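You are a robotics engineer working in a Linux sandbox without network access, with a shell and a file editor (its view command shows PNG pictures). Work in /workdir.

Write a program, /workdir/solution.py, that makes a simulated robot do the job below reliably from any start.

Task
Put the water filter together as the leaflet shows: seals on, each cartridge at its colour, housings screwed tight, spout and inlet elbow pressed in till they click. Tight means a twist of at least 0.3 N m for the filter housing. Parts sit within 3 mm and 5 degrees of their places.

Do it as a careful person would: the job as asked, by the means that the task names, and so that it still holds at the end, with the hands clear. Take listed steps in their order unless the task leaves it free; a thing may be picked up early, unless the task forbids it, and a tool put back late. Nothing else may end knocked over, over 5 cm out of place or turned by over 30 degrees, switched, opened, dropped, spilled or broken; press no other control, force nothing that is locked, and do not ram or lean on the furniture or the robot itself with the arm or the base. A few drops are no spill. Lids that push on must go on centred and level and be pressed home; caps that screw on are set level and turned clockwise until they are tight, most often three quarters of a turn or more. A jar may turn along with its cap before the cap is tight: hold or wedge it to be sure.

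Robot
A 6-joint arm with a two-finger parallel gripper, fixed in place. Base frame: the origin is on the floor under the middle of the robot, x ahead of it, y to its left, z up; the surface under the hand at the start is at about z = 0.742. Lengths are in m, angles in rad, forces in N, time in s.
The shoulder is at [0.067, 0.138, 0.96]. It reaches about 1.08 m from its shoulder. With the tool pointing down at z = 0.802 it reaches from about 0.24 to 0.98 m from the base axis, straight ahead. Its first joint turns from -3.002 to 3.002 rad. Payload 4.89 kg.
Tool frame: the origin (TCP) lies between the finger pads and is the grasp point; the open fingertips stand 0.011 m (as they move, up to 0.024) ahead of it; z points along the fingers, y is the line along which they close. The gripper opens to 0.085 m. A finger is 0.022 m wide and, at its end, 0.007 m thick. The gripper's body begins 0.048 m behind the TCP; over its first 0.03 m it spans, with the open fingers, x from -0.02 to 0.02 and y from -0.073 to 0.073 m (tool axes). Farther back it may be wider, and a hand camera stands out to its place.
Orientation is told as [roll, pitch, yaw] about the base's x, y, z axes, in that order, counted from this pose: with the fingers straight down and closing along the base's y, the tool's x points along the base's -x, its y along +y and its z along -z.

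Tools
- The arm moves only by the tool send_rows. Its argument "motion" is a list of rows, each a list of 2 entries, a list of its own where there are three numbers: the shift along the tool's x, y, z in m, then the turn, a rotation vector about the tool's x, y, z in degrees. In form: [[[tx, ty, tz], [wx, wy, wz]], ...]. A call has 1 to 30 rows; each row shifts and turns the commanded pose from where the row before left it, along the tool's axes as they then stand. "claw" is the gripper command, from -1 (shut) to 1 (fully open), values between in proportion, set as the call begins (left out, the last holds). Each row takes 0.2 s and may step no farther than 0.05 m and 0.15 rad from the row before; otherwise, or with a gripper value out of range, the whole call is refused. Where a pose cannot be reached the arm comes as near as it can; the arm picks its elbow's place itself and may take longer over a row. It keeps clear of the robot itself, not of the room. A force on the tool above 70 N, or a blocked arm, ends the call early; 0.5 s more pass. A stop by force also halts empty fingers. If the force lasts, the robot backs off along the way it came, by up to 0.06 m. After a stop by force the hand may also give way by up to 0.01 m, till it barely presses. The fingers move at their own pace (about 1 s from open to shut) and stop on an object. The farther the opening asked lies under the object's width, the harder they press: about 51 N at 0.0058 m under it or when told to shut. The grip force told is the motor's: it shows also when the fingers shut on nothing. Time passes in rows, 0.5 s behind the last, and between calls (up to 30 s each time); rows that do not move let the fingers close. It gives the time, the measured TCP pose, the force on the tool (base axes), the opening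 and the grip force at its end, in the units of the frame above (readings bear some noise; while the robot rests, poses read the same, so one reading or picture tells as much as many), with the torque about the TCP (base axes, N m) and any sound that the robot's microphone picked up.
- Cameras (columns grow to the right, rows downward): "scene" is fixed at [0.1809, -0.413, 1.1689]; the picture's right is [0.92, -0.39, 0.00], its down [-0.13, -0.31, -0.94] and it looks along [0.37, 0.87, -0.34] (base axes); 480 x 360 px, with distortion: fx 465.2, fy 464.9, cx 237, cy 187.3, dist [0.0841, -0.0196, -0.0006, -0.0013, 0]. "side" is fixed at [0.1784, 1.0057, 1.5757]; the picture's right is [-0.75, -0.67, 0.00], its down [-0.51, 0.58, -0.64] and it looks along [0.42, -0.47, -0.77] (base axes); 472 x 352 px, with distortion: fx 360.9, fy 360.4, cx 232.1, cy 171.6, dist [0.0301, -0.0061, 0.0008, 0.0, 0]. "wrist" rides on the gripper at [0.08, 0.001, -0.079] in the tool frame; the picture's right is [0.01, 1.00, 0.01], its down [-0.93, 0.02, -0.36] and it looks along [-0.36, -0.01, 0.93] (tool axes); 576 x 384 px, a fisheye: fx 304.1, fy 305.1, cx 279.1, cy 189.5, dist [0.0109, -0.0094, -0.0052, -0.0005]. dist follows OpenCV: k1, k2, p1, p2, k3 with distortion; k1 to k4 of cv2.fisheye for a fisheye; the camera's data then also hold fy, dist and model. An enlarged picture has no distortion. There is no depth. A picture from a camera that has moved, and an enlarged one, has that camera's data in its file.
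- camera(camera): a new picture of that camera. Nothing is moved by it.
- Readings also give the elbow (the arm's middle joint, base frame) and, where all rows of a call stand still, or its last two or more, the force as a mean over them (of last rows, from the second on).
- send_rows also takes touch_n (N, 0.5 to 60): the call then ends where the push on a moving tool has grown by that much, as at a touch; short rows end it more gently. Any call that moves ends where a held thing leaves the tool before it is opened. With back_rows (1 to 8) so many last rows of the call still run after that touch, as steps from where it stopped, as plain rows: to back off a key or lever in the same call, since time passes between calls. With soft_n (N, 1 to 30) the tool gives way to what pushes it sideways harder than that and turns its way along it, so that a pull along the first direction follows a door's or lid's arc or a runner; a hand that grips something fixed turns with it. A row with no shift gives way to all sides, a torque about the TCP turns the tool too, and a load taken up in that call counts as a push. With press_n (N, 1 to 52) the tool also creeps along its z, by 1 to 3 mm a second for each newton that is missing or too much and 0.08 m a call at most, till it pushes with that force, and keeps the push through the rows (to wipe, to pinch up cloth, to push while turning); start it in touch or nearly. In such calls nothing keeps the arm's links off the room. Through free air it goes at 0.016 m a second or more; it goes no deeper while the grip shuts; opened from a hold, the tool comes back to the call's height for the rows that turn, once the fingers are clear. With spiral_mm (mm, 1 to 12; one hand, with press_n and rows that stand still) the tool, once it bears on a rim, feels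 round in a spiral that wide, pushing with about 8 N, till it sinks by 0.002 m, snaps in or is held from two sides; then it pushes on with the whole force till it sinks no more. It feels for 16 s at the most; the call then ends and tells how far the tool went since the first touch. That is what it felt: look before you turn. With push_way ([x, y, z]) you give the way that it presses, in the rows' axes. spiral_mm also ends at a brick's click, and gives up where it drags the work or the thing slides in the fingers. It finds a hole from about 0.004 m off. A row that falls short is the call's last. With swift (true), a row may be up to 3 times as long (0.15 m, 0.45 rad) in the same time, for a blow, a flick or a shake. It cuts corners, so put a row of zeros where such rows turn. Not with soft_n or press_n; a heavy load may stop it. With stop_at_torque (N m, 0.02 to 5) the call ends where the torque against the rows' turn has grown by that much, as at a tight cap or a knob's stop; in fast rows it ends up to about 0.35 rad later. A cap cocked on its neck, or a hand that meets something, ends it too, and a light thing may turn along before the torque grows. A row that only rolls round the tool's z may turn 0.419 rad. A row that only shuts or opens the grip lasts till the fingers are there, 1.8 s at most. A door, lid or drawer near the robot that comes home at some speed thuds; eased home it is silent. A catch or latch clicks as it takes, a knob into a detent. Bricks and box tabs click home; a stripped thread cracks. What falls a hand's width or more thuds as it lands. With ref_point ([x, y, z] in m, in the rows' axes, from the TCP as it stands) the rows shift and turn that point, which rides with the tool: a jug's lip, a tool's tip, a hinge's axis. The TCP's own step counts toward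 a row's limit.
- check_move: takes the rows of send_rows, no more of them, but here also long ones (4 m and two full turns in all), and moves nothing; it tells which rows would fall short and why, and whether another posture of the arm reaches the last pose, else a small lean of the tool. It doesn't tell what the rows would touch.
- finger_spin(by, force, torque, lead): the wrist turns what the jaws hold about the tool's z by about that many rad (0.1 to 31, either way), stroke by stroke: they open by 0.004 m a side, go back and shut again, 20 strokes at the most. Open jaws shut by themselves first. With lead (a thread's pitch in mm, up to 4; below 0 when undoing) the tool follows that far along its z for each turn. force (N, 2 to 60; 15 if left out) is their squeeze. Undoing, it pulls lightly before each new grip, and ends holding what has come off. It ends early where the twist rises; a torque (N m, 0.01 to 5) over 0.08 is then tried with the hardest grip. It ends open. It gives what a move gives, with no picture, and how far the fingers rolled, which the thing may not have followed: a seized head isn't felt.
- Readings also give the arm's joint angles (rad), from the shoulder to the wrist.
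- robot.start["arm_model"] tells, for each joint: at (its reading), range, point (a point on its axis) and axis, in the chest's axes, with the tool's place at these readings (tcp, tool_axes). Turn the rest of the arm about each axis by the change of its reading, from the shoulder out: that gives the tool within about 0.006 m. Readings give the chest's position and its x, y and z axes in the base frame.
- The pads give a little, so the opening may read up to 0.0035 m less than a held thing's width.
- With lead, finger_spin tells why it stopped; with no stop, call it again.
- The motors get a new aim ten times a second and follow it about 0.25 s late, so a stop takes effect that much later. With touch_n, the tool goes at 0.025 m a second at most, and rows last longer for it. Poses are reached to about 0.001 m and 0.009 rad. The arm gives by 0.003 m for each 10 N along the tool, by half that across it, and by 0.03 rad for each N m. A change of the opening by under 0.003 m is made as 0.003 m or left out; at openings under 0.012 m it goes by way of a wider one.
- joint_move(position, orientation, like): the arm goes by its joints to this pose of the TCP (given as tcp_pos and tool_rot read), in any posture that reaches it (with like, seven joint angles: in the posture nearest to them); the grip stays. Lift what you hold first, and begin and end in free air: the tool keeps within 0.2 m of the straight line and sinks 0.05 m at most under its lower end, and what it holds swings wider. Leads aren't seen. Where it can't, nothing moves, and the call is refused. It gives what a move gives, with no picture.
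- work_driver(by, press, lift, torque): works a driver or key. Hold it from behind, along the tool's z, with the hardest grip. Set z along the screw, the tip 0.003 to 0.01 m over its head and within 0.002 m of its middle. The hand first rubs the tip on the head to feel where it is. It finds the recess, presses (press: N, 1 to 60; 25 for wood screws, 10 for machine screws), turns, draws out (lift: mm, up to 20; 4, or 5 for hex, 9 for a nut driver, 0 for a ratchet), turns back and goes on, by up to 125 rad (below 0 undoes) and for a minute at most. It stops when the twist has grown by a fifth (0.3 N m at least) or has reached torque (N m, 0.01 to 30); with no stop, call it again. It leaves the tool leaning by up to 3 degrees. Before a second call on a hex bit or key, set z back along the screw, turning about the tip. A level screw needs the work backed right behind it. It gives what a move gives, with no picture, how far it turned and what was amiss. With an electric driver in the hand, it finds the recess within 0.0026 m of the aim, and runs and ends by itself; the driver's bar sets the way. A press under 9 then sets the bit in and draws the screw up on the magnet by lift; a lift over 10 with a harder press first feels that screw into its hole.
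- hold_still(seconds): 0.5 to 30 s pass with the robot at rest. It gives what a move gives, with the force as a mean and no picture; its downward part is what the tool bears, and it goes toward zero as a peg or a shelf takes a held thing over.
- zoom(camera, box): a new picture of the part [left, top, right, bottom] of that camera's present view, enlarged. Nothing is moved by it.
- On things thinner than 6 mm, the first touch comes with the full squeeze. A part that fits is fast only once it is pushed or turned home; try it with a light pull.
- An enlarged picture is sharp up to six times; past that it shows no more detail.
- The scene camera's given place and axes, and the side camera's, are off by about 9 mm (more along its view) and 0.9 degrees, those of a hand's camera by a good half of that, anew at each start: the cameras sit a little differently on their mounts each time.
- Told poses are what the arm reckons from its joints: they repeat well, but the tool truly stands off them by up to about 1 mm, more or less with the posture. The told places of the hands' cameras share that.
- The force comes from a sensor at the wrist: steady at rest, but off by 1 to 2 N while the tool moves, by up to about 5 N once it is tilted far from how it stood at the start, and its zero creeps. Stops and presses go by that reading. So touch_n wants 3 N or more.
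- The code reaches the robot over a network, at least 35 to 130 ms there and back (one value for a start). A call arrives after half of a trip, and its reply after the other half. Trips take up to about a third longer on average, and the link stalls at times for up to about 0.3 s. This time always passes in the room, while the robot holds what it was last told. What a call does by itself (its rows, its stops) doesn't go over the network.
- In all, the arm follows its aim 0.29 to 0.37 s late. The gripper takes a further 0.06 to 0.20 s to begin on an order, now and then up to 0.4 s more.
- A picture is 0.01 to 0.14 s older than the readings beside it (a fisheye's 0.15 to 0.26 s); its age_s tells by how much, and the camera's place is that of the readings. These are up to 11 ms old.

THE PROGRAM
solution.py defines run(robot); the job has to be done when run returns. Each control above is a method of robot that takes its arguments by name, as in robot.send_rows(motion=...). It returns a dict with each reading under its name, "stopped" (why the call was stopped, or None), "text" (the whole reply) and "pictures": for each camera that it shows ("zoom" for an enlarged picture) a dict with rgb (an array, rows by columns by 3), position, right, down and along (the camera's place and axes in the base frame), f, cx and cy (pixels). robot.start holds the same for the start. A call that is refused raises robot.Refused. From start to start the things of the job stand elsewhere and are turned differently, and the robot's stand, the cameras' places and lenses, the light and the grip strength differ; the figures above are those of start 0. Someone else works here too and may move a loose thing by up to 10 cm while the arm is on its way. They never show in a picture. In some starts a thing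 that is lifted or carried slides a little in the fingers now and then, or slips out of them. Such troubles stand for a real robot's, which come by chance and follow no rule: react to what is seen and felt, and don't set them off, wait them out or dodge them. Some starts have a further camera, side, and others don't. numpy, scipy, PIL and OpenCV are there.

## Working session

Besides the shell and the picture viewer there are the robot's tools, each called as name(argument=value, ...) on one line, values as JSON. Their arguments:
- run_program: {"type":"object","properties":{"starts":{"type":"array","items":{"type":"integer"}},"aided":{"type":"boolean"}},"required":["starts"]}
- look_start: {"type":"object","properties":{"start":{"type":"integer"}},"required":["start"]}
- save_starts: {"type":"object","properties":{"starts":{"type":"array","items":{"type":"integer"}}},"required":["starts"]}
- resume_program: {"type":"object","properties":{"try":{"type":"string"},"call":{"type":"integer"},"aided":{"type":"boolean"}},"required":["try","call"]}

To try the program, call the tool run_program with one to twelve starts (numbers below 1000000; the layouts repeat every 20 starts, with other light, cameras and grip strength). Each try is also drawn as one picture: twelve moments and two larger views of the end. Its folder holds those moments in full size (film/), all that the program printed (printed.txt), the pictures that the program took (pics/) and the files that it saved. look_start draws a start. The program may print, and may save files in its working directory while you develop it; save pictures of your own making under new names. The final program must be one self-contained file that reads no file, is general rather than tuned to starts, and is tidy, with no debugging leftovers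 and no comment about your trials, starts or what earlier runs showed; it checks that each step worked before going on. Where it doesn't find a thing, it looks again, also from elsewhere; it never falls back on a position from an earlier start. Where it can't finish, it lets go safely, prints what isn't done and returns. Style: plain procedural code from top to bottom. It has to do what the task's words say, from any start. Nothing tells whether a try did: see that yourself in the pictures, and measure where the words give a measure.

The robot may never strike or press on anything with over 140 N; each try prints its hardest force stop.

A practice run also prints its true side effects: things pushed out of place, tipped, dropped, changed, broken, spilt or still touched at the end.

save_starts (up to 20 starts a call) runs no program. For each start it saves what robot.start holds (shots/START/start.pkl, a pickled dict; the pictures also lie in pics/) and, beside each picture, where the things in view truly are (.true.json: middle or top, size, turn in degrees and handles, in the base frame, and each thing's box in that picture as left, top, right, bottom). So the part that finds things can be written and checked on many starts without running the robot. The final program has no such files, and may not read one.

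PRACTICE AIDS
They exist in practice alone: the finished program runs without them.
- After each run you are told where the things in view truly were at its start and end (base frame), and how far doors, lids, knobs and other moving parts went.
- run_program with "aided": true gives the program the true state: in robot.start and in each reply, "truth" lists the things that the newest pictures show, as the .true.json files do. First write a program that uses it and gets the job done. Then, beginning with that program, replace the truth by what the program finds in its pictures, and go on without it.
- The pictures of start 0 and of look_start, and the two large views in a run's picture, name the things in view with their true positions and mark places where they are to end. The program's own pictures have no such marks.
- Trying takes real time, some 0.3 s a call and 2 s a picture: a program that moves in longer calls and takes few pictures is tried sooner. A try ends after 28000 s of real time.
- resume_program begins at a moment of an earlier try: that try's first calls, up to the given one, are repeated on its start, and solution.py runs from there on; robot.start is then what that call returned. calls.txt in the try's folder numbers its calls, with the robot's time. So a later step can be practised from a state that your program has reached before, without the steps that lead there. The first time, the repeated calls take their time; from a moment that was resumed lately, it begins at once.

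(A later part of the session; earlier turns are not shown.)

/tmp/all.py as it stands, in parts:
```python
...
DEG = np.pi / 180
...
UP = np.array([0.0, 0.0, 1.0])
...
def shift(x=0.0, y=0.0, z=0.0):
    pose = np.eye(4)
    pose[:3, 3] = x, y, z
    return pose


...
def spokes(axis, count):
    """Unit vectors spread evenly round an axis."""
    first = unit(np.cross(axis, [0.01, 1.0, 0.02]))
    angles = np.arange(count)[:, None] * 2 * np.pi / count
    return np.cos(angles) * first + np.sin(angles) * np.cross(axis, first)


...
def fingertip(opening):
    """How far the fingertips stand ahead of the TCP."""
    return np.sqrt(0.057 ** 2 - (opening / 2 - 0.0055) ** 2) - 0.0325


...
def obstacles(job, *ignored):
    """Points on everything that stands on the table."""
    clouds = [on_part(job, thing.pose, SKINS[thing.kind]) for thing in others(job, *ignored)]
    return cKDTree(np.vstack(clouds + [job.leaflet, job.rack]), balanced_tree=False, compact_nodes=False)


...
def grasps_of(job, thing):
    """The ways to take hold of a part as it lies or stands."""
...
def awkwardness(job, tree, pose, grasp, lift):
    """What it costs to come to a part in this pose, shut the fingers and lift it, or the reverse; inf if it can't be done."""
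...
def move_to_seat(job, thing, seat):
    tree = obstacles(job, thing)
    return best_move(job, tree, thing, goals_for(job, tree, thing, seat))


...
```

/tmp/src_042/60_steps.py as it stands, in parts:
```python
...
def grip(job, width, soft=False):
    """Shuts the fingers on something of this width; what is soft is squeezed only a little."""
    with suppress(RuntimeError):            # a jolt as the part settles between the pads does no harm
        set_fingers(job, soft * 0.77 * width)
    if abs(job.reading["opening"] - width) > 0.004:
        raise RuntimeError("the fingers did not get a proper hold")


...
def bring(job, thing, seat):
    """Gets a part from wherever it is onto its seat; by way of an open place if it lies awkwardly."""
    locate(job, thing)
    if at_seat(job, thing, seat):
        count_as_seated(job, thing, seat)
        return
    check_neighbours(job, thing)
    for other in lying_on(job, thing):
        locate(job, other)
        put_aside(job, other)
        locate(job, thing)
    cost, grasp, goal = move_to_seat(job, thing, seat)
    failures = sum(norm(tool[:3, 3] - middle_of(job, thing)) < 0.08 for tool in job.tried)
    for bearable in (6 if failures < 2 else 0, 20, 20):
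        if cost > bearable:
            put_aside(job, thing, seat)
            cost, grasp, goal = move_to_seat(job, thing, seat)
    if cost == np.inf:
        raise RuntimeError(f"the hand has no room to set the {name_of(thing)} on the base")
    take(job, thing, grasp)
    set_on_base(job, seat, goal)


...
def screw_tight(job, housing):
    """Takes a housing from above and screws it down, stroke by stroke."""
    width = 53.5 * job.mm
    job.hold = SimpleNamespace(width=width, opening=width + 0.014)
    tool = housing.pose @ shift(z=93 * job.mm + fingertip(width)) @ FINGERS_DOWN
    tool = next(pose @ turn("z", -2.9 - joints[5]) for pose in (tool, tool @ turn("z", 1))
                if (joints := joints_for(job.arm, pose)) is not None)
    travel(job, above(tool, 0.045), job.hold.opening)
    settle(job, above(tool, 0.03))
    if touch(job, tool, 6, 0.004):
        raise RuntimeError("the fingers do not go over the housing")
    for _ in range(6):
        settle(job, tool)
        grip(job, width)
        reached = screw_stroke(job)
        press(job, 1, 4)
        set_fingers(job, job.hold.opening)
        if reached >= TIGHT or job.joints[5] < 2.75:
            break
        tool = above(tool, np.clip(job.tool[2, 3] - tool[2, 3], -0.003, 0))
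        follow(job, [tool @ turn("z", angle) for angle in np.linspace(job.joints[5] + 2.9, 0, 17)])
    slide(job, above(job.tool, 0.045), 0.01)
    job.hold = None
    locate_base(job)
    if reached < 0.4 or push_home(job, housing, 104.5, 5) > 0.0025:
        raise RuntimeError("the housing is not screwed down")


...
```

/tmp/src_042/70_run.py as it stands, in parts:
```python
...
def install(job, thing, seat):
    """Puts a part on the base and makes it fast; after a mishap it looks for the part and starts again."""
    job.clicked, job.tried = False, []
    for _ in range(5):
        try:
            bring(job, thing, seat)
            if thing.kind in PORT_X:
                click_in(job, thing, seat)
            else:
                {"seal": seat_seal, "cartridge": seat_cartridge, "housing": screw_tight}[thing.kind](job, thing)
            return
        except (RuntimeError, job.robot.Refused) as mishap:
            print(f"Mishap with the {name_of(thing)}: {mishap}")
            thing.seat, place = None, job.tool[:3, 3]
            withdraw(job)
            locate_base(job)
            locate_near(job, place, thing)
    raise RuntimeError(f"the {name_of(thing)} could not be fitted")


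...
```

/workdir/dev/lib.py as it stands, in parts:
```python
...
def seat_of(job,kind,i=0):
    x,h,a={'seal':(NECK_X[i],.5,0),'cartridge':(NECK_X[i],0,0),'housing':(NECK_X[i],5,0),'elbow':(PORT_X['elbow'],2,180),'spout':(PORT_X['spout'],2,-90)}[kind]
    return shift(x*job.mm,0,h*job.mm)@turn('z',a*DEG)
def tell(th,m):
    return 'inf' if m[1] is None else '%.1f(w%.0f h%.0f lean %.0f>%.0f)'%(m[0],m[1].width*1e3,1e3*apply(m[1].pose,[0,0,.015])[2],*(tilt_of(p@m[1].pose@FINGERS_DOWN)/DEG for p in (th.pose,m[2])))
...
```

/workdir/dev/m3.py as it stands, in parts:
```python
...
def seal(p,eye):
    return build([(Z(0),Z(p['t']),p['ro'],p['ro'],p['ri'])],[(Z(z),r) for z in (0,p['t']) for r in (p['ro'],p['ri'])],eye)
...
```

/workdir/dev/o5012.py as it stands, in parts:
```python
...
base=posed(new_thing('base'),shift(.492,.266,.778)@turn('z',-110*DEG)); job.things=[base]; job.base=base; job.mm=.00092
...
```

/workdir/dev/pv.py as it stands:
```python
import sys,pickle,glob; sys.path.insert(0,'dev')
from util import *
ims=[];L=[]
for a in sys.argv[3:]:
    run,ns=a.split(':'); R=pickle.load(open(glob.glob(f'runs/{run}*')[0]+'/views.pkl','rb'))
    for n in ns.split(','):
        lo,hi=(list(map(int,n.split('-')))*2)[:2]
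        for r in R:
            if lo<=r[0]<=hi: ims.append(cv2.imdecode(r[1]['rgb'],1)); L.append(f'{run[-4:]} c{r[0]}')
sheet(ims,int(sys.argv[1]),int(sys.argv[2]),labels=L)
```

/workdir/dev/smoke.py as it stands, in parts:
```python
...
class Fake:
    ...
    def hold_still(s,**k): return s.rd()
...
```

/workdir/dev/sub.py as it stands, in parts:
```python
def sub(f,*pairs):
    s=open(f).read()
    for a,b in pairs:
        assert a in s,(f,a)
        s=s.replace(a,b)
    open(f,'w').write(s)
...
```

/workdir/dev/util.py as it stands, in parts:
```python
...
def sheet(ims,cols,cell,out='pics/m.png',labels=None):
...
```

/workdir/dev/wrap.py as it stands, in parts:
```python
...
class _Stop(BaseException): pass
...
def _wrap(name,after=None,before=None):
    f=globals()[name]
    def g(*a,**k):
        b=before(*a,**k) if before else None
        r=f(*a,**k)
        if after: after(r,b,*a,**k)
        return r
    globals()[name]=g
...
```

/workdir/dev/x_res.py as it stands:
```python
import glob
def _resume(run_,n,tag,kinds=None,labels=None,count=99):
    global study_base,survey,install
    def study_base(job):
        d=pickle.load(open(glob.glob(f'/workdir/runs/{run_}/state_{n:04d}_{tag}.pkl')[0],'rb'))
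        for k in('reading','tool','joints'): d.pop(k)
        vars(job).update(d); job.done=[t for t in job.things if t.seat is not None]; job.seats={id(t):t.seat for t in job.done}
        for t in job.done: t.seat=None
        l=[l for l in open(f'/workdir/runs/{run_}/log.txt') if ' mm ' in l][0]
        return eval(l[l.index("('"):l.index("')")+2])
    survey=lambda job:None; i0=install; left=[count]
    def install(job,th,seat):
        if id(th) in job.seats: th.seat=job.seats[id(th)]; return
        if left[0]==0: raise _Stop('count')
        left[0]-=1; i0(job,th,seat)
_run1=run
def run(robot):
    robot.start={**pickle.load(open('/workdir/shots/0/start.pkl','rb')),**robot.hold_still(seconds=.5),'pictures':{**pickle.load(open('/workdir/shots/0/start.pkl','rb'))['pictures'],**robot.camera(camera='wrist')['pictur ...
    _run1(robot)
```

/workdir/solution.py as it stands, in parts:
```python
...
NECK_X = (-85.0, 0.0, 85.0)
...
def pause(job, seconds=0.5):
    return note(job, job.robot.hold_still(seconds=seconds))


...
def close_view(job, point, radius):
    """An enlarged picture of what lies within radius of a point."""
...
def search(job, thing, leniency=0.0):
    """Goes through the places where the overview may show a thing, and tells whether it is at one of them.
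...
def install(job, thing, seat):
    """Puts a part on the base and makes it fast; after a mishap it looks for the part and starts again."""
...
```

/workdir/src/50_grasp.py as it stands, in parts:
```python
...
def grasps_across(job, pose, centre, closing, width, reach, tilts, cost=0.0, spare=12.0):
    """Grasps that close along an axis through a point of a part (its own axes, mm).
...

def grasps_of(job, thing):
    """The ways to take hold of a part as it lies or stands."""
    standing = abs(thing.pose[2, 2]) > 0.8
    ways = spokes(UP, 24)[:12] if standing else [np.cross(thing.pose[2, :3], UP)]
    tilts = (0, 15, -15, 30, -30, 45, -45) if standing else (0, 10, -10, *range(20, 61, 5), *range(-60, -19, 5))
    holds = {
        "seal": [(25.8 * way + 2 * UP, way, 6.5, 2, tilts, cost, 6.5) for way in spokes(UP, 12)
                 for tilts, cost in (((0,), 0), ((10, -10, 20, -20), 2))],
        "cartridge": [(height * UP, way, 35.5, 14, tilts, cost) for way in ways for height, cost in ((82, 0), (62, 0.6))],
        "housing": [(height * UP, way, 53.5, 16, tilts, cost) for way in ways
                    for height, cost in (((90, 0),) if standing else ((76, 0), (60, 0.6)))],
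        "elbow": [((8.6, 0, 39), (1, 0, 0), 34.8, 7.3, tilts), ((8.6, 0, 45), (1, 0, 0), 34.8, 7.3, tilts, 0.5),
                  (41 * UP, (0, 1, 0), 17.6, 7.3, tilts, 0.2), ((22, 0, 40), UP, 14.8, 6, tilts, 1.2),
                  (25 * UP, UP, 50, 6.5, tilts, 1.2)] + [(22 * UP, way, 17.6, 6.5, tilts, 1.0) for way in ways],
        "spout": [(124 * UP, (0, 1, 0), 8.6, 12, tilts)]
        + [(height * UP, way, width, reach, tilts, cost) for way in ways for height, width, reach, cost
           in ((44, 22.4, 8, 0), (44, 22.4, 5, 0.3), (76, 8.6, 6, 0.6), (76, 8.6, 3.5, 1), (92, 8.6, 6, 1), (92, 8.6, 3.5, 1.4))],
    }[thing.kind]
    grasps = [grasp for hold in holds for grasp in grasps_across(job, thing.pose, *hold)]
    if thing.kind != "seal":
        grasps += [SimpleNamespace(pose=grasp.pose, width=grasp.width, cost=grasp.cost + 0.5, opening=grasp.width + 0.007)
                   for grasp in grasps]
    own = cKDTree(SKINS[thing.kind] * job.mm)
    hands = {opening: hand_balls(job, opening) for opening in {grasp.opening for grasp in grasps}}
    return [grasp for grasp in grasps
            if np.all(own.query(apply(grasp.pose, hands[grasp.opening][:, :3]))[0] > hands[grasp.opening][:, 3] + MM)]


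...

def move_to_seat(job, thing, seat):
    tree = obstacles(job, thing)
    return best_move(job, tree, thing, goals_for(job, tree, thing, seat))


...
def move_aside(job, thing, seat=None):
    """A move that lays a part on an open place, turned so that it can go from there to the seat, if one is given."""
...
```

```bash
cd /workdir && cat > dev/o5012b.py <<'E'
exec(open('dev/lib.py').read())
import json
d,out=pickle.load(open('/tmp/o5012.pkl','rb')); job=SimpleNamespace(**d); seal=job.things[1]
job.table_edges=np.array([[1,0,1.],[-1,0,-.25],[0,1,.8],[0,-1,.4]])
seat=seat_of(job,'seal',2)
for ns,pre in (((446,450),458),((529,534),540),((586,590),596),((696,700),704),((770,774),781)):
    seal.pose=out[ns]; eye=np.array(json.load(open(f'runs/043_start5012/pics/{pre}_zoom.json'))['position'])
    G=grasps_of(job,seal); e=lambda g:norm((seal.pose@g.pose@shift(z=-.05)@job.camera)[:3,3]-eye)
    g=min(G,key=e); c,b,goal=move_to_seat(job,seal,seat)
    print(pre,'nearest grasp %.0f mm: pad edge slants %.0f deg to the ring'%(e(g)*1e3,np.arcsin(g.pose[2,0])/DEG),'| planned',tell(seal,(c,b,goal)),b and 'slant %.0f'%(np.arcsin(b.pose[2,0])/DEG),len(G))
E
python dev/o5012b.py; tail -3 dev/x_res.py; awk '$1>=312 && $1<=340 {printf "%s:%s:%s ", $1,$2, substr($4,1,4)}' runs/043_start5012/calls.txt; grep -h "take seal" runs/0{37,39,40,41,42}_*/log.txt | awk '{print $7,$8,$9,($10>8?"slanted":"upright")}' | sort | uniq -c
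```

```text
458 nearest grasp 23 mm: pad edge slants -16 deg to the ring | planned 5.9(w6 h11 lean 22>6) slant -6 96
540 nearest grasp 34 mm: pad edge slants 1 deg to the ring | planned 8.7(w6 h12 lean 24>4) slant 4 90
596 nearest grasp 19 mm: pad edge slants 1 deg to the ring | planned 8.0(w6 h12 lean 23>4) slant -4 94
704 nearest grasp 28 mm: pad edge slants 4 deg to the ring | planned 6.3(w6 h12 lean 22>4) slant -4 92
781 nearest grasp 20 mm: pad edge slants 47 deg to the ring | planned 5.3(w6 h12 lean 26>2) slant -2 94
def run(robot):
    robot.start={**pickle.load(open('/workdir/shots/0/start.pkl','rb')),**robot.hold_still(seconds=.5),'pictures':{**pickle.load(open('/workdir/shots/0/start.pkl','rb'))['pictures'],**robot.camera(camera='wrist')['pictures']}}
    _run1(robot)
312:434.8:hold 313:435.0:zoom 314:437.6:send 315:440.8:send 316:441.8:send 317:443.6:send 318:444.6:send 319:447.0:send 320:447.1:chec 321:451.8:send 322:454.4:hold 323:456.8:send 324:456.9:chec 325:461.1:send 326:465.3:send 327:467.1:send 328:469.1:send 329:472.3:send 330:472.5:chec 331:474.6:send 332:475.8:hold 333:475.9:zoom 334:476.1:chec 335:478.7:send 336:479.8:hold 337:479.9:zoom 338:480.2:chec 339:482.2:send 340:483.3:hold     151 cost 0.0 tilt upright
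```

save_starts(starts=[5012])

```text
shots/5012: start.pkl, pics/000_scene.true.json, pics/000_wrist.true.json, pics/000_side.true.json
```

```bash
cd /workdir && cp solution.py /tmp/solution_043.py && cp -r src /tmp/src_043 && ls shots/5012 2>/dev/null
```

```text
pics
start.pkl
```

```bash
cd /workdir && sed -i "s#shots/0/start.pkl#shots/5012/start.pkl#" dev/o5012.py && python dev/o5012.py | tail -8 && cat > dev/o5012b.py <<'E'
exec(open('dev/lib.py').read())
import json
d,out=pickle.load(open('/tmp/o5012.pkl','rb')); job=SimpleNamespace(**d); seal=job.things[1]
job.table_edges=np.array([[1,0,1.],[-1,0,-.25],[0,1,.8],[0,-1,.4]])
seat=seat_of(job,'seal',2); tree=obstacles(job,seal)
def about(g):
    o=inv(job.base.pose@seat)@seal.pose@g.pose@shift(z=fingertip(g.width))
    return 'slant %.0f cost %.1f awk %.1f tip %s'%(np.arcsin(g.pose[2,0])/DEG,g.cost,awkwardness(job,tree,seal.pose,g,.04),np.round(o[:3,3]*1e3))
for ns,pre in (((446,450),458),((529,534),540),((586,590),596),((696,700),704),((770,774),781)):
    seal.pose=out[ns]; eye=np.array(json.load(open(f'runs/043_start5012/pics/{pre}_zoom.json'))['position'])
    G=grasps_of(job,seal); e=lambda g:norm((seal.pose@g.pose@shift(z=-.05)@job.camera)[:3,3]-eye)
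    g=min(G,key=e); c,b,goal=move_to_seat(job,seal,seat)
    print(pre,'nearest %.0f mm:'%(e(g)*1e3),about(g),'| planned',tell(seal,(c,b,goal)),b and about(b),len(G))
E
python dev/o5012b.py
```

```text
True 0.0009238055646123658 0.9775988799439972 0.7437757815751543
(446, 450) 0.95 [-11.4  -9.1  11.2] tilt 25 towards -144
(529, 534) 0.86 [-7.1 -9.2  9.8] tilt 27 towards -134
(578, 582) 0.96 [-7.1 -8.8 10.9] tilt 25 towards -129
(586, 590) 0.88 [-7.  -9.2  9.6] tilt 27 towards -133
(696, 700) 0.93 [-6.3 -8.5 11.5] tilt 25 towards -126
(744, 748) 0.97 [-6.3 -7.5 10.9] tilt 25 towards -129
(770, 774) 0.92 [-15.5   1.5  11.5] tilt 27 towards 169
458 nearest 22 mm: slant -16 cost 0.0 awk 4.7 tip [-17. -31.   3.] | planned 5.9(w6 h11 lean 22>6) slant -6 cost 2.0 awk 3.2 tip [-16. -32.   5.] 96
540 nearest 31 mm: slant 1 cost 0.0 awk inf tip [-22. -24.  -2.] | planned 8.7(w6 h12 lean 24>4) slant 4 cost 2.0 awk 6.3 tip [-12.  13.  19.] 90
596 nearest 21 mm: slant 1 cost 0.0 awk inf tip [ 8.  6. 20.] | planned 8.0(w6 h12 lean 23>4) slant -4 cost 2.0 awk 5.6 tip [ 15. -14.  18.] 94
704 nearest 24 mm: slant 4 cost 2.0 awk 3.9 tip [ 16. -13.  18.] | planned 6.3(w6 h12 lean 22>4) slant -4 cost 2.0 awk 3.9 tip [ 16. -13.  18.] 92
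781 nearest 17 mm: slant 10 cost 2.0 awk 3.6 tip [ 3. -7. 25.] | planned 5.3(w6 h12 lean 26>2) slant -2 cost 2.0 awk 2.9 tip [ -4. -17.  21.] 94
```

```bash
cd /workdir && cat dev/mk.sh && cat > dev/x_5012.py <<'E'

_S.only=('seal',); _S.limit=2
def survey(job):
    seals=[t for t in job.things if t.kind=='seal']; job.things=[job.base]+seals
    for s,x in zip(seals,NECK_X): s.pose=job.base.pose@shift(x*job.mm,0,.5*job.mm)
    for s in seals[:2]: s.seat=inv(job.base.pose)@s.pose
    seals[2].pose=None; search(job,seals[2])
    install(job,seals[2],shift(85*job.mm,0,.5*job.mm)); raise _Stop('seal is on')
_wrap('grip',lambda r,b,job,*a,**k:close_view(job,job.tool[:3,3],.05),lambda job,*a,**k:close_view(job,job.tool[:3,3],.05))
_wrap('take',lambda r,b,job,*a:(pause(job),close_view(job,job.tool[:3,3],.06)))
_run1=run
def run(robot):
    s=pickle.loads(_START)
    robot.start={**s,**robot.hold_still(seconds=.5),'pictures':{**s['pictures'],**robot.camera(camera='wrist')['pictures']}}
    _run1(robot)
E
python - <<'E'
import pickle
s=pickle.load(open('shots/5012/start.pkl','rb'))
s={'arm_model':s['arm_model'],'chest position':s['chest position'],'pictures':{'scene':{k:v for k,v in s['pictures']['scene'].items() if k!='rgb'}}}
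open('dev/x_5012.py','a').write('_START=%r\n'%pickle.dumps(s))
E
dev/mk.sh dev/x_5012.py; tail -c 300 solution.py | head -c 100; python -c "import ast;ast.parse(open('solution.py').read())"
```

```text
#!/bin/sh
# mk.sh [extra files]: solution.py = src + development wrapper
cat src/*.py dev/wrap.py "$@" > solution.py && python -m py_compile solution.py && rm -rf __pycache__
99\x99\x99\x99\x9a\x8c\x04dist\x94h2h5K\x00\x85\x94h7\x87\x94R\x94(K\x01K\x05\x85\x94h?\x89C(\xe36\x
```

resume_program(try="043_start5012", call=332, aided=true)

```text
start 5012: the program ran to its end; ended at 737 s after 179 calls; force stops 0; side effects: none; picture: runs/045_start5012/film.png
truly, at the start (base frame, m): filter base middle [0.492, 0.266, 0.771], turned -110.0 degrees; housing seal middle [0.715, 0.378, 0.762], turned -74.0 degrees; white filter cartridge middle [0.464, 0.544, 0.788], turned -67.0 degrees; housing seal middle [0.737, 0.304, 0.762], turned -74.0 degrees; blue filter cartridge middle [0.549, 0.504, 0.788], turned 13.0 degrees; housing seal middle [0.759, 0.23, 0.762], turned -74.0 degrees; black filter cartridge middle [0.48, 0.626, 0.788], turned -25.0 degrees; filter housing middle [0.509, 0.041, 0.769], turned -47.0 degrees; filter housing middle [0.645, -0.164, 0.769], turned 1.0 degrees; filter housing middle [0.568, -0.063, 0.769], turned -125.0 degrees; filter spout middle [0.747, 0.09, 0.752], turned -46.0 degrees; inlet elbow middle [0.775, 0.465, 0.752], turned 156.0 degrees
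truly, at the end (base frame, m): filter base middle [0.492, 0.266, 0.771], turned -110.0 degrees; housing seal middle [0.466, 0.192, 0.779], turned -129.0 degrees; white filter cartridge middle [0.464, 0.544, 0.788], turned -67.0 degrees; housing seal middle [0.493, 0.266, 0.779], turned -78.0 degrees; blue filter cartridge middle [0.549, 0.504, 0.788], turned 13.0 degrees; housing seal middle [0.519, 0.339, 0.779], turned -88.0 degrees; black filter cartridge middle [0.48, 0.626, 0.788], turned -25.0 degrees; filter housing middle [0.509, 0.041, 0.769], turned -47.0 degrees; filter housing middle [0.645, -0.164, 0.769], turned 1.0 degrees; filter housing middle [0.568, -0.063, 0.769], turned -125.0 degrees; filter spout middle [0.747, 0.088, 0.752], turned -48.0 degrees; inlet elbow middle [0.775, 0.465, 0.752], turned 156.0 degrees; spout holder middle [0.785, 0.123, 0.759], turned -72.0 degrees; seal holder middle [0.737, 0.304, 0.752], turned -74.0 degrees
dev stop: seal is on
t 737 real 786 cpu 63 mishaps at []
```

```bash
cd /workdir && cut -c1-170 runs/045_start5012/log.txt; n=$(grep -m1 "take seal" runs/045_start5012/log.txt | awk '{print substr($2,2)}'); awk -v n=$n '$1>=n && $1<=n+20' runs/045_start5012/all.txt | cut -c1-190; python dev/pv.py 6 250 045_start5012:$n-$((n+50))
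```

```text
 528 c51 tour 0.5 12
 582 c84 base (492.4 265.9 776.8) t0 mm 0.925 ('white', 'blue', 'black') err[ 0.4 -0.1 -0.6]
 593 c92 measure seal True 0.98 (461.4 206.0 787.8) t25 moved 1.3 err[0.2 0.6 0.3]
 593 c92 == seal real 545
 600 c100 measure seal True 1.00 (461.4 206.1 787.6) t25 moved 0.2 err[0.2 0.8 0.1]
 600 c101 aside seal
 600 c101 take seal w 6 cost 0.0 tilt 16 awk 4.6
 648 c114   taken dz -1.2 open 3.5
 669 c129 measure seal True 0.97 (680.9 163.5 744.9) t1 moved 5.6 err[-0.1 -0.5  0.5]
 669 c129 take seal w 6 cost 0.0 tilt 1 awk 0.1
 696 c143   taken dz 1.8 open 4.8
 702 c149   base moved False 0.96 181 [-0.   0.3  0. ]
 704 c151   ring [-1.3  6.2] err[-6.3  0.2  4.2]
 707 c153   seated (-0.2 -0.3 16.8) t0 [0.3, -1.1, 0.7]
 737 c177   seal (flat)
101 camera {'camera': 'wrist'} [0] None None None 
102 check_move {'motion': 8} [0] None None None 
103 send_rows {'motion': 8, 'claw': -0.71} [422.6 222.6 852.3] [1.5, -1.1, 0.2] [0.19, 0.23, -0.01] 0.0128 
104 send_rows {'motion': 1} [421.4 222.9 853.1] [1.4, -1.0, -0.2] [0.16, 0.2, -0.01] 0.0128 
105 hold_still {'seconds': 0.5} [421.4 222.8 853. ] [1.3, -1.0, -0.2] [0.16, 0.19, -0.01] 0.0128 
106 zoom {'camera': 'wrist', 'box': [134.68, 106.05, 334.63, 306.0]} [0] None None None 
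107 send_rows {'motion': 9, 'touch_n': 6} [431.9 218.6 812.3] [0.8, -0.9, 0.3] [0.16, 0.14, 0.01] 0.0128 
108 send_rows {'motion': 11, 'touch_n': 3.5} [433.3 217.8 804.9] [-0.9, -0.5, 0.7] [0.27, 0.15, 0.02] 0.0128 stopped in row 11: the force on the tool changed by as much 
109 send_rows {'motion': 1} [433.3 217.8 804.9] [-0.9, -1.0, 0.1] [0.29, 0.15, 0.01] 0.0128 
110 zoom {'camera': 'wrist', 'box': [136.03, 113.19, 405.84, 383.0]} [0] None None None 
111 send_rows {'motion': 3, 'claw': -0.89} [433.7 218.  805.7] [0.4, -1.3, 0.4] [0.22, 0.07, 0.03] 0.0035 
112 zoom {'camera': 'wrist', 'box': [136.03, 113.19, 405.84, 383.0]} [0] None None None 
113 send_rows {'motion': 1} [433.5 218.1 810.2] [0.9, -1.4, -0.4] [0.23, 0.12, 0.01] 0.0035 
114 send_rows {'motion': 8, 'touch_n': 15} [434.3 217.4 845. ] [1.3, -1.4, -0.2] [0.22, 0.18, 0.0] 0.0035 
115 hold_still {'seconds': 0.5} [434.3 217.5 845.1] [1.1, -1.4, 0.0] [0.22, 0.16, 0.0] 0.0035 
116 zoom {'camera': 'wrist', 'box': [112.74, 66.61, 429.13, 383.0]} [0] None None None 
117 check_move {'motion': 18} [0] None None None 
118 send_rows {'motion': 18} [659.  170.4 798. ] [-0.6, -1.1, -0.4] [0.19, -0.07, -0.02] 0.0035 
119 send_rows {'motion': 18, 'touch_n': 3.5} [658.7 170.9 770.1] [-1.0, -1.0, -0.3] [0.19, -0.12, -0.06] 0.0035 stopped in row 17: the force on the tool changed by as much 
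120 send_rows {'motion': 3, 'claw': -0.71} [658.6 170.9 770.2] [-1.1, -0.8, -0.1] [0.16, -0.09, -0.05] 0.0128 
121 send_rows {'motion': 5} [652.5 156.1 817.4] [-1.0, -1.1, -1.2] [0.22, -0.13, -0.07] 0.0128 
```

View /workdir/pics/m.png

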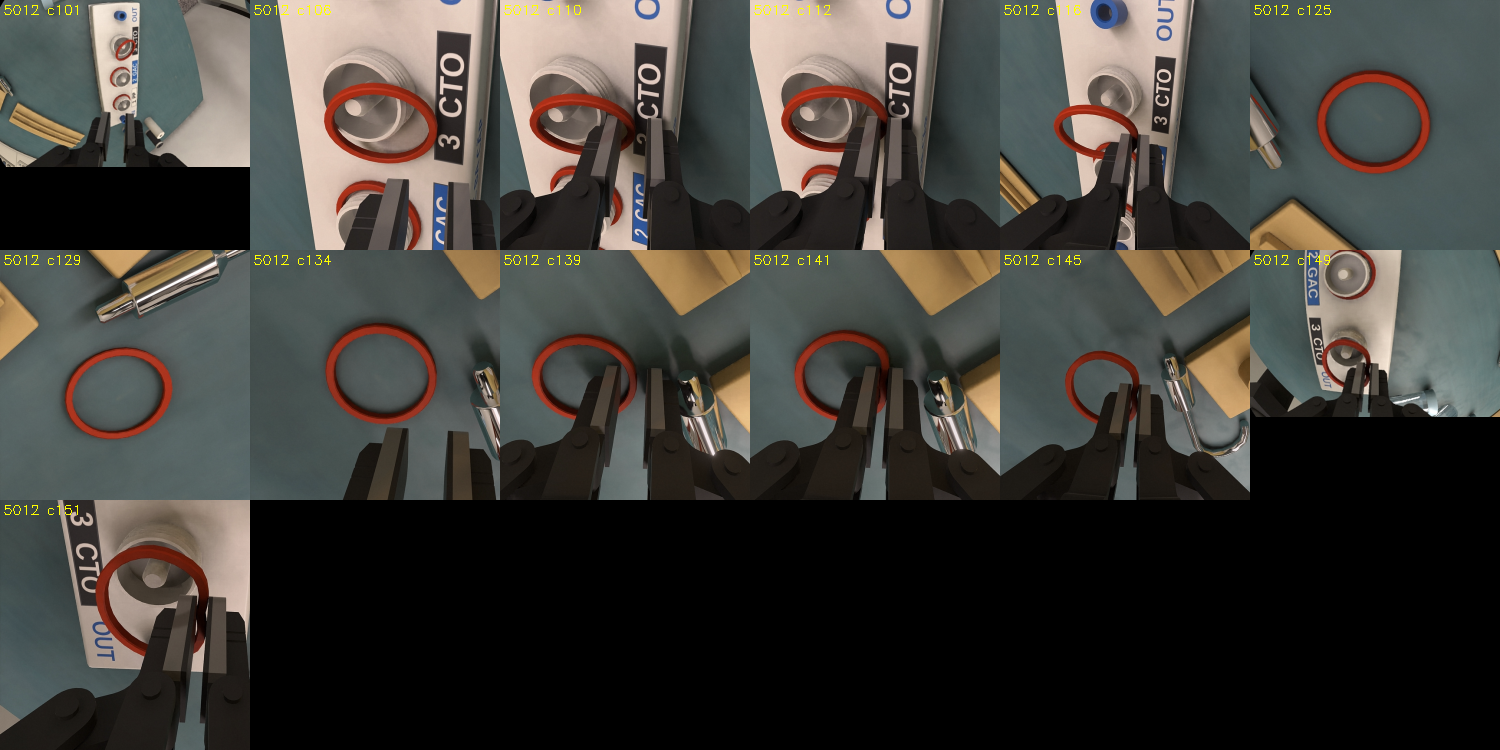

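```bash
cd /workdir && python - <<'E'
import glob,re,numpy as np
D=[]
for f in glob.glob('runs/0[34][0-9]_*/log.txt'):
    L=open(f).read().split('\n'); m=[re.search(r' mm ([\d.]+)',l) for l in L]; m=[x for x in m if x]
    if not m: continue
    k=float(m[0][1])
    for i,l in enumerate(L):
        if 'take seal' in l:
            for q in L[i+1:i+4]:
                if 'taken dz' in q: D.append(float(q.split()[-1])-.77*6.5*k); break
print(len(D),np.round(np.percentile(D,[0,2,10,50,90,100]),2))
E
grep -n "0.5 \* job.hold.width" src/*.py
```

```text
210 [-1.13 -0.46 -0.22  0.66  1.18  1.3 ]
src/60_steps.py:24:    if job.reading["opening"] < 0.5 * job.hold.width:
src/70_run.py:25:    if thing is not None and job.reading["opening"] > 0.5 * job.hold.width:
```

```bash
cd /workdir && python - <<'E'
exec(open('dev/sub.py').read())
sub('src/50_grasp.py',
('''    """The ways to take hold of a part as it lies or stands."""
''','''    """The ways to take hold of a part as it lies or stands.

    Pads that are level with a seal span a curved length of its wall; otherwise they pinch only its thickness.
    """
'''),
('''        "seal": [(25.8 * way + 2 * UP, way, 6.5, 2, tilts, cost, 6.5) for way in spokes(UP, 12)
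                 for tilts, cost in (((0,), 0), ((10, -10, 20, -20), 2))],
''','''        "seal": [(25.8 * way + 2 * UP, way, width, 2, tilts, cost, 13 - width) for way in spokes(UP, 12)
                 for width, tilts, cost in ((3.5 if is_slanting_seal(thing) else 6.5, (0,), 0), (3.5, (10, -10, 20, -20), 2))],
'''),
('''def grasps_of(job, thing):''','''def is_slanting_seal(thing):
    return thing.kind == "seal" and abs(thing.pose[2, 2]) < np.cos(10 * DEG)


def grasps_of(job, thing):'''))
sub('src/60_steps.py',('''    for bearable in (6 if failures < 2 else 0, 20, 20):''','''    for bearable in (0 if failures >= 2 or is_slanting_seal(thing) else 6, 20, 20):'''))
sub('src/70_run.py',('''    for _ in range(5):
        try:
            bring''','''    for _ in range(6):
        try:
            bring'''))
E
diff -r /tmp/src_043 src; python dev/o5012b.py | cut -c1-200; dev/mk.sh; python dev/smoke.py | tail -2; dev/mk.sh dev/x_5012.py; awk '$1>=506 && $1<=515 {printf "%s:%s:%s ", $1,$2, substr($4,1,4)}' runs/043_start5012/calls.txt
```

```text
diff -r /tmp/src_043/50_grasp.py src/50_grasp.py
32a33,36
> def is_slanting_seal(thing):
>     return thing.kind == "seal" and abs(thing.pose[2, 2]) < np.cos(10 * DEG)
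> 
> 
34c38,41
<     """The ways to take hold of a part as it lies or stands."""
---
>     """The ways to take hold of a part as it lies or stands.
> 
>     Pads that are level with a seal span a curved length of its wall; otherwise they pinch only its thickness.
>     """
39,40c46,47
<         "seal": [(25.8 * way + 2 * UP, way, 6.5, 2, tilts, cost, 6.5) for way in spokes(UP, 12)
<                  for tilts, cost in (((0,), 0), ((10, -10, 20, -20), 2))],
---
>         "seal": [(25.8 * way + 2 * UP, way, width, 2, tilts, cost, 13 - width) for way in spokes(UP, 12)
>                  for width, tilts, cost in ((3.5 if is_slanting_seal(thing) else 6.5, (0,), 0), (3.5, (10, -10, 20, -20), 2))],
diff -r /tmp/src_043/60_steps.py src/60_steps.py
215c215
<     for bearable in (6 if failures < 2 else 0, 20, 20):
---
>     for bearable in (0 if failures >= 2 or is_slanting_seal(thing) else 6, 20, 20):
diff -r /tmp/src_043/70_run.py src/70_run.py
45c45
<     for _ in range(5):
---
>     for _ in range(6):
458 nearest 22 mm: slant -16 cost 0.0 awk 4.8 tip [-17. -31.   3.] | planned 5.8(w3 h11 lean 22>6) slant -6 cost 2.0 awk 3.1 tip [-16. -32.   5.] 94
540 nearest 31 mm: slant 1 cost 0.0 awk inf tip [-22. -24.  -2.] | planned 7.9(w3 h12 lean 24>4) slant -4 cost 2.0 awk 5.4 tip [ 15. -14.  18.] 94
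596 nearest 21 mm: slant 1 cost 0.0 awk inf tip [ 8.  6. 20.] | planned 8.2(w3 h12 lean 23>4) slant -4 cost 2.0 awk 5.7 tip [ 15. -14.  18.] 94
704 nearest 24 mm: slant 4 cost 2.0 awk 4.0 tip [ 16. -13.  18.] | planned 6.5(w3 h12 lean 22>4) slant -4 cost 2.0 awk 4.0 tip [ 16. -13.  18.] 94
781 nearest 17 mm: slant 10 cost 2.0 awk 3.7 tip [ 3. -7. 25.] | planned 5.4(w3 h12 lean 26>2) slant -2 cost 2.0 awk 3.0 tip [ -4. -17.  21.] 96
The water filter is assembled.
791 calls
506:726.3:zoom 507:729.0:hold 508:730.8:send 509:732.8:send 510:735.4:send 511:735.5:chec 512:737.3:send 513:738.4:hold 514:738.6:zoom 515:738.8:chec 
```

resume_program(try="043_start5012", call=332, aided=true)

```text
start 5012: the program ran to its end; ended at 838 s after 235 calls; force stops 0; side effects: lf base is still touched; picture: runs/046_start5012/film.png
truly, at the start (base frame, m): filter base middle [0.492, 0.266, 0.771], turned -110.0 degrees; housing seal middle [0.715, 0.378, 0.762], turned -74.0 degrees; white filter cartridge middle [0.464, 0.544, 0.788], turned -67.0 degrees; housing seal middle [0.737, 0.304, 0.762], turned -74.0 degrees; blue filter cartridge middle [0.549, 0.504, 0.788], turned 13.0 degrees; housing seal middle [0.759, 0.23, 0.762], turned -74.0 degrees; black filter cartridge middle [0.48, 0.626, 0.788], turned -25.0 degrees; filter housing middle [0.509, 0.041, 0.769], turned -47.0 degrees; filter housing middle [0.645, -0.164, 0.769], turned 1.0 degrees; filter housing middle [0.568, -0.063, 0.769], turned -125.0 degrees; filter spout middle [0.747, 0.09, 0.752], turned -46.0 degrees; inlet elbow middle [0.775, 0.465, 0.752], turned 156.0 degrees
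truly, at the end (base frame, m): filter base middle [0.492, 0.266, 0.771], turned -110.0 degrees; housing seal middle [0.458, 0.205, 0.789], turned -126.0 degrees; white filter cartridge middle [0.464, 0.544, 0.788], turned -67.0 degrees; housing seal middle [0.493, 0.266, 0.779], turned -78.0 degrees; blue filter cartridge middle [0.549, 0.504, 0.788], turned 13.0 degrees; housing seal middle [0.519, 0.339, 0.779], turned -88.0 degrees; black filter cartridge middle [0.48, 0.626, 0.788], turned -25.0 degrees; filter housing middle [0.509, 0.041, 0.769], turned -47.0 degrees; filter housing middle [0.645, -0.164, 0.769], turned 1.0 degrees; filter housing middle [0.568, -0.063, 0.769], turned -125.0 degrees; filter spout middle [0.747, 0.09, 0.752], turned -46.0 degrees; inlet elbow middle [0.775, 0.465, 0.752], turned 156.0 degrees; seal holder middle [0.737, 0.304, 0.752], turned -74.0 degrees; spout holder middle [0.785, 0.123, 0.759], turned -72.0 degrees; elbow holder middle [0.722, 0.505, 0.759], turned -109.0 degrees
Mishap with the seal: the seal has slipped out
Mishap with the seal: the fingers stopped short of their hold
dev stop: mishaps
t 838 real 455 cpu 118 mishaps at [195, 232]
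```

resume_program(try="043_start5012", call=513, aided=true)

```text
start 5012: the program ran to its end; ended at 978 s after 146 calls; force stops 0; side effects: none; picture: runs/047_start5012/film.png
truly, at the start (base frame, m): filter base middle [0.492, 0.266, 0.771], turned -110.0 degrees; housing seal middle [0.715, 0.378, 0.762], turned -74.0 degrees; white filter cartridge middle [0.464, 0.544, 0.788], turned -67.0 degrees; housing seal middle [0.737, 0.304, 0.762], turned -74.0 degrees; blue filter cartridge middle [0.549, 0.504, 0.788], turned 13.0 degrees; housing seal middle [0.759, 0.23, 0.762], turned -74.0 degrees; black filter cartridge middle [0.48, 0.626, 0.788], turned -25.0 degrees; filter housing middle [0.509, 0.041, 0.769], turned -47.0 degrees; filter housing middle [0.645, -0.164, 0.769], turned 1.0 degrees; filter housing middle [0.568, -0.063, 0.769], turned -125.0 degrees; filter spout middle [0.747, 0.09, 0.752], turned -46.0 degrees; inlet elbow middle [0.775, 0.465, 0.752], turned 156.0 degrees
truly, at the end (base frame, m): filter base middle [0.492, 0.266, 0.771], turned -110.0 degrees; housing seal middle [0.46, 0.202, 0.789], turned -128.0 degrees; white filter cartridge middle [0.464, 0.544, 0.788], turned -67.0 degrees; housing seal middle [0.493, 0.266, 0.779], turned -78.0 degrees; blue filter cartridge middle [0.549, 0.504, 0.788], turned 13.0 degrees; housing seal middle [0.519, 0.339, 0.779], turned -88.0 degrees; black filter cartridge middle [0.48, 0.626, 0.788], turned -25.0 degrees; filter housing middle [0.509, 0.041, 0.769], turned -47.0 degrees; filter housing middle [0.645, -0.164, 0.769], turned 1.0 degrees; filter housing middle [0.568, -0.063, 0.769], turned -125.0 degrees; filter spout middle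 [0.747, 0.09, 0.752], turned -46.0 degrees; inlet elbow middle [0.775, 0.465, 0.752], turned 156.0 degrees; seal holder middle [0.737, 0.304, 0.752], turned -74.0 degrees; spout holder middle [0.785, 0.123, 0.759], turned -72.0 degrees; elbow holder middle [0.722, 0.505, 0.759], turned -109.0 degrees
Mishap with the seal: the fingers stopped short of their hold
Mishap with the seal: the seal has slipped out
dev stop: mishaps
t 978 real 513 cpu 94 mishaps at [108, 143]
```

```bash
cd /workdir && for r in 046 047; do cut -c1-190 runs/${r}_start5012/log.txt | tail -n +4; for n in $(grep "take seal" runs/${r}_start5012/log.txt | awk '{print substr($2,2)}'); do awk -v n=$n '$1>=n+4 && $1<=n+15 && $2=="send_rows"' runs/${r}_start5012/all.txt | sed "s/send_rows//; s/'motion'://" | cut -c1-135; echo; done; done; python - <<'E'
import sys,pickle,glob,re; sys.path.insert(0,'dev')
from util import *
ims=[];L=[]
for r in('046','047'):
    R=pickle.load(open(f'runs/{r}_start5012/views.pkl','rb'))
    for l in open(f'runs/{r}_start5012/log.txt'):
        if 'take seal' in l:
            n=int(l.split()[1][1:])
            for v in [v for v in R if n<v[0]<n+19][:4]: ims.append(cv2.imdecode(v[1]['rgb'],1)); L.append(f'{r} c{v[0]}')
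sheet(ims,6,250,labels=L)
E
```

```text
 594 c92 == seal real 134
 601 c100 measure seal True 0.99 (461.4 206.3 787.9) t25 moved 0.4 err[0.2 0.9 0.4]
 601 c101 aside seal
 601 c101 take seal w 3 cost 2.0 tilt 21 awk 3.7
 648 c113   taken dz -0.4 open 1.9
 670 c128 measure seal False 0.99 (684.0 167.7 743.0) t0 moved 0.0 err[191.  -98.3 -34.4]
 726 c175 tour 0.5 12
 740 c183 measure seal True 0.97 (459.3 204.7 787.8) t24 moved 1.6 err[-0.   0.3  0.3]
 740 c183 take seal w 3 cost 2.0 tilt 28 awk 4.5
 761 c195 MISHAP the seal has slipped out ['bring', 'take', 'held_pose'] (433.2 224.9 846.9) t152 0.0016 [2.0, -1.1, 1.1]
 777 c207   base 0.95 moved 0.2 -0.0deg err[ 0.4 -0.  -0.4]
 777 c207 near
 797 c223 measure seal True 0.99 (458.7 204.6 787.7) t24 moved 41.0 err[-0.6  0.2  0.2]
 797 c224 aside seal
 797 c224 take seal w 3 cost 0.0 tilt 16 awk 4.8
 838 c232 MISHAP the fingers stopped short of their hold ['bring', 'put_aside', 'take'] (429.1 210.5 809.7) t164 0.0128 [1.0, -1.1, -0.3]
106  { 9, 'touch_n': 6} [435.2 227.  812.5] [1.5, -1.1, 1.7] [0.25, 0.25, -0.03] 0.0128 
107  { 11, 'touch_n': 3.5} [436.6 224.5 805.2] [1.2, -1.0, 1.2] [0.21, 0.17, -0.02] 0.0128 stopped in row 11: the force on the tool cha
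108  { 1} [436.5 224.5 805.2] [1.0, -0.8, 1.1] [0.18, 0.17, -0.02] 0.0128 
110  { 3, 'claw': -0.94} [436.6 224.6 805.2] [1.1, -0.9, 1.1] [0.19, 0.18, -0.01] 0.0019 
112  { 1} [436.3 224.5 810.5] [1.3, -1.1, 0.7] [0.21, 0.19, -0.05] 0.0019 
113  { 7, 'touch_n': 15} [436.6 225.1 846. ] [1.9, -1.1, 0.8] [0.21, 0.26, -0.06] 0.0019 

188  { 9, 'touch_n': 6} [432.3 226.8 812. ] [1.7, -0.4, 1.6] [0.19, 0.23, -0.08] 0.0128 
189  { 11, 'touch_n': 3.5} [433.  224.1 805.9] [1.8, -1.0, 1.8] [0.25, 0.23, -0.07] 0.0128 stopped in row 10: the force on the tool cha
190  { 1} [433.  224.1 805.9] [2.0, -0.9, 1.3] [0.23, 0.26, -0.09] 0.0128 
192  { 3, 'claw': -0.94} [433.  224.1 805.9] [1.8, -0.9, 1.3] [0.23, 0.24, -0.09] 0.0016 
194  { 1} [432.8 224.  811.2] [1.8, -0.3, 1.1] [0.13, 0.23, -0.1] 0.0016 
195  { 8, 'touch_n': 15} [433.2 224.9 846.9] [2.0, -1.1, 1.1] [0.23, 0.25, -0.1] 0.0016 
197  { 3, 'claw': -0.7} [433.2 224.7 846.6] [1.9, -1.0, 0.8] [0.21, 0.23, -0.1] 0.0128 
198  { 6} [426.  247.  890.5] [2.5, -1.1, 1.1] [0.22, 0.32, -0.14] 0.0128 

229  { 9, 'touch_n': 6} [426.7 210.5 811.9] [1.2, -1.3, 0.0] [0.21, 0.18, 0.03] 0.0128 
230  { 1} [427.9 210.1 811.7] [1.2, -1.4, -0.2] [0.22, 0.17, 0.02] 0.0128 
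231  { 10, 'touch_n': 3.5} [429.1 210.5 809.6] [0.9, -1.0, -0.1] [0.18, 0.17, 0.01] 0.0128 stopped in row 6: the force on the tool chan
232  { 1} [429.1 210.5 809.7] [1.0, -1.1, -0.3] [0.2, 0.17, 0.01] 0.0128 

 856 c92 == seal real 334
 863 c100 measure seal True 0.91 (459.7 202.3 787.8) t25 moved 0.4 err[0.3 0.9 0.2]
 863 c101 aside seal
 863 c101 take seal w 3 cost 0.0 tilt 19 awk 5.6
 904 c108 MISHAP the fingers stopped short of their hold ['bring', 'put_aside', 'take'] (466.7 233.3 808.8) t161 0.0128 [0.1, -0.2, 1.7]
 921 c120   base 0.94 moved 0.4 0.0deg err[ 0.7  0.1 -0.3]
 921 c120 near
 928 c128 measure seal True 0.93 (460.3 201.9 787.9) t25 moved 0.7 err[-0.1  0.5  0.3]
 928 c129 aside seal
 928 c129 take seal w 3 cost 2.0 tilt 22 awk 5.4
 978 c143 MISHAP the seal has slipped out ['bring', 'put_aside', 'take', 'held_pose'] (442.2 192.3 860.4) t158 0.0016 [1.1, -1.0, 0.5]
106  { 9, 'touch_n': 6} [466.2 234.4 810.4] [0.8, 0.0, 2.7] [0.12, 0.05, -0.01] 0.0128 
107  { 10, 'touch_n': 3.5} [466.7 233.3 807.4] [0.1, 0.7, 1.7] [0.13, 0.0, 0.0] 0.0128 stopped in row 6: the force on the tool changed 
108  { 1} [466.7 233.3 808.8] [0.1, -0.2, 1.7] [0.11, -0.02, 0.0] 0.0128 
110  { 3, 'claw': -0.7} [466.7 233.4 808.8] [0.4, -0.4, 1.6] [0.14, 0.01, -0.01] 0.0128 
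111  { 5} [469.4 248.7 855.9] [0.2, 0.5, 1.1] [-0.02, -0.01, 0.0] 0.0128 
112  { 13, 'touch_n': 30} [470.2 248.1 916.5] [0.2, -0.5, 1.1] [0.11, -0.01, 0.0] 0.0128 
114  { 5} [489.8 352.5 992.3] [0.4, -1.1, -0.2] [0.17, 0.04, 0.0] 0.0128 

133  { 1} [433.8 207.2 863.6] [1.7, -1.2, 1.5] [0.26, 0.25, -0.05] 0.0128 
136  { 9, 'touch_n': 6} [441.1 194.2 825.1] [1.6, -0.4, 1.2] [0.14, 0.23, -0.05] 0.0128 
137  { 11, 'touch_n': 3.5} [442.6 192.6 819.3] [1.2, -0.9, 1.6] [0.17, 0.21, -0.03] 0.0128 stopped in row 9: the force on the tool chan
138  { 1} [442.6 192.6 819.3] [1.3, -0.8, 1.2] [0.19, 0.2, -0.02] 0.0128 
140  { 3, 'claw': -0.94} [442.3 192.6 820.1] [1.6, -1.1, 1.4] [0.23, 0.24, -0.04] 0.0016 
142  { 1} [442.3 192.4 824.8] [1.8, -0.8, 0.6] [0.16, 0.24, -0.05] 0.0016 
143  { 8, 'touch_n': 15} [442.2 192.3 860.4] [1.1, -1.0, 0.5] [0.18, 0.15, -0.04] 0.0016 
```

View /workdir/pics/m.png

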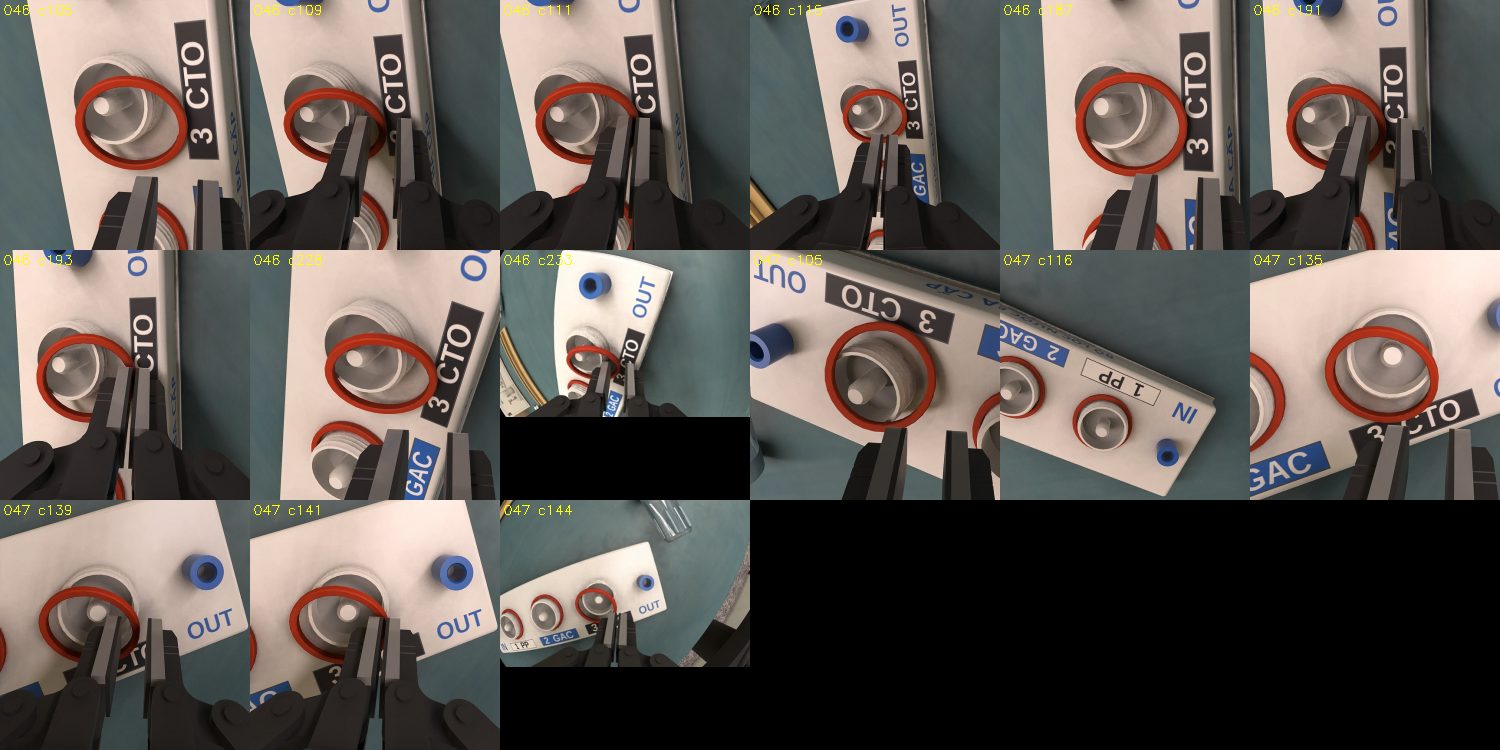

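```bash
cd /workdir && cp /tmp/src_043/50_grasp.py /tmp/src_043/60_steps.py src/ && python - <<'E'
exec(open('dev/sub.py').read())
sub('src/50_grasp.py',
('''    }[thing.kind]
    grasps = [grasp for hold in holds for grasp in grasps_across(job, thing.pose, *hold)]
''','''    }[thing.kind]
    if is_slanting_seal(thing):             # what it leans on may keep the fingers from its wall: take it from outside
        holds += [(2 * UP, way, 51, 7, tilts, 3 * abs(way @ thing.pose[2, :3]), 14) for way in ways]
    grasps = [grasp for hold in holds for grasp in grasps_across(job, thing.pose, *hold)]
'''),
('''def grasps_of(job, thing):''','''def is_slanting_seal(thing):
    return thing.kind == "seal" and abs(thing.pose[2, 2]) < np.cos(10 * DEG)


def grasps_of(job, thing):'''),
('''def move_to_seat(job, thing, seat):
''','''def move_to_seat(job, thing, seat):
    if is_slanting_seal(thing):             # it has to be laid flat first
        return np.inf, None, None
'''))
sub('src/60_steps.py',('soft * 0.77 * width','soft * (width - 1.5 * job.mm)'))
E
cat > dev/o5012c.py <<'E'
exec(open('dev/lib.py').read())
d,out=pickle.load(open('/tmp/o5012.pkl','rb')); job=SimpleNamespace(**d); seal=job.things[1]
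job.table_edges=np.array([[1,0,1.],[-1,0,-.25],[0,1,.8],[0,-1,.4]])
for ns in list(out)[::2]:
    seal.pose=out[ns]; print(ns,tell(seal,move_aside(job,seal,seat_of(job,'seal',2))))
E
python dev/o5012c.py; dev/mk.sh dev/x_5012.py; grep -h "measure seal True" runs/0{37,39,40,41,42}_*/log.txt | grep -o " t[0-9]* " | sort | uniq -c
```

```text
(446, 450) 2.4(w47 h5 lean 30>6)
(578, 582) 2.9(w47 h5 lean 30>5)
(696, 700) 2.6(w47 h5 lean 30>5)
(770, 774) 2.2(w47 h5 lean 30>3)
    132  t0 
     54  t1 
      2  t2 
      1  t4 
      1  t57 
      1  t7 
```

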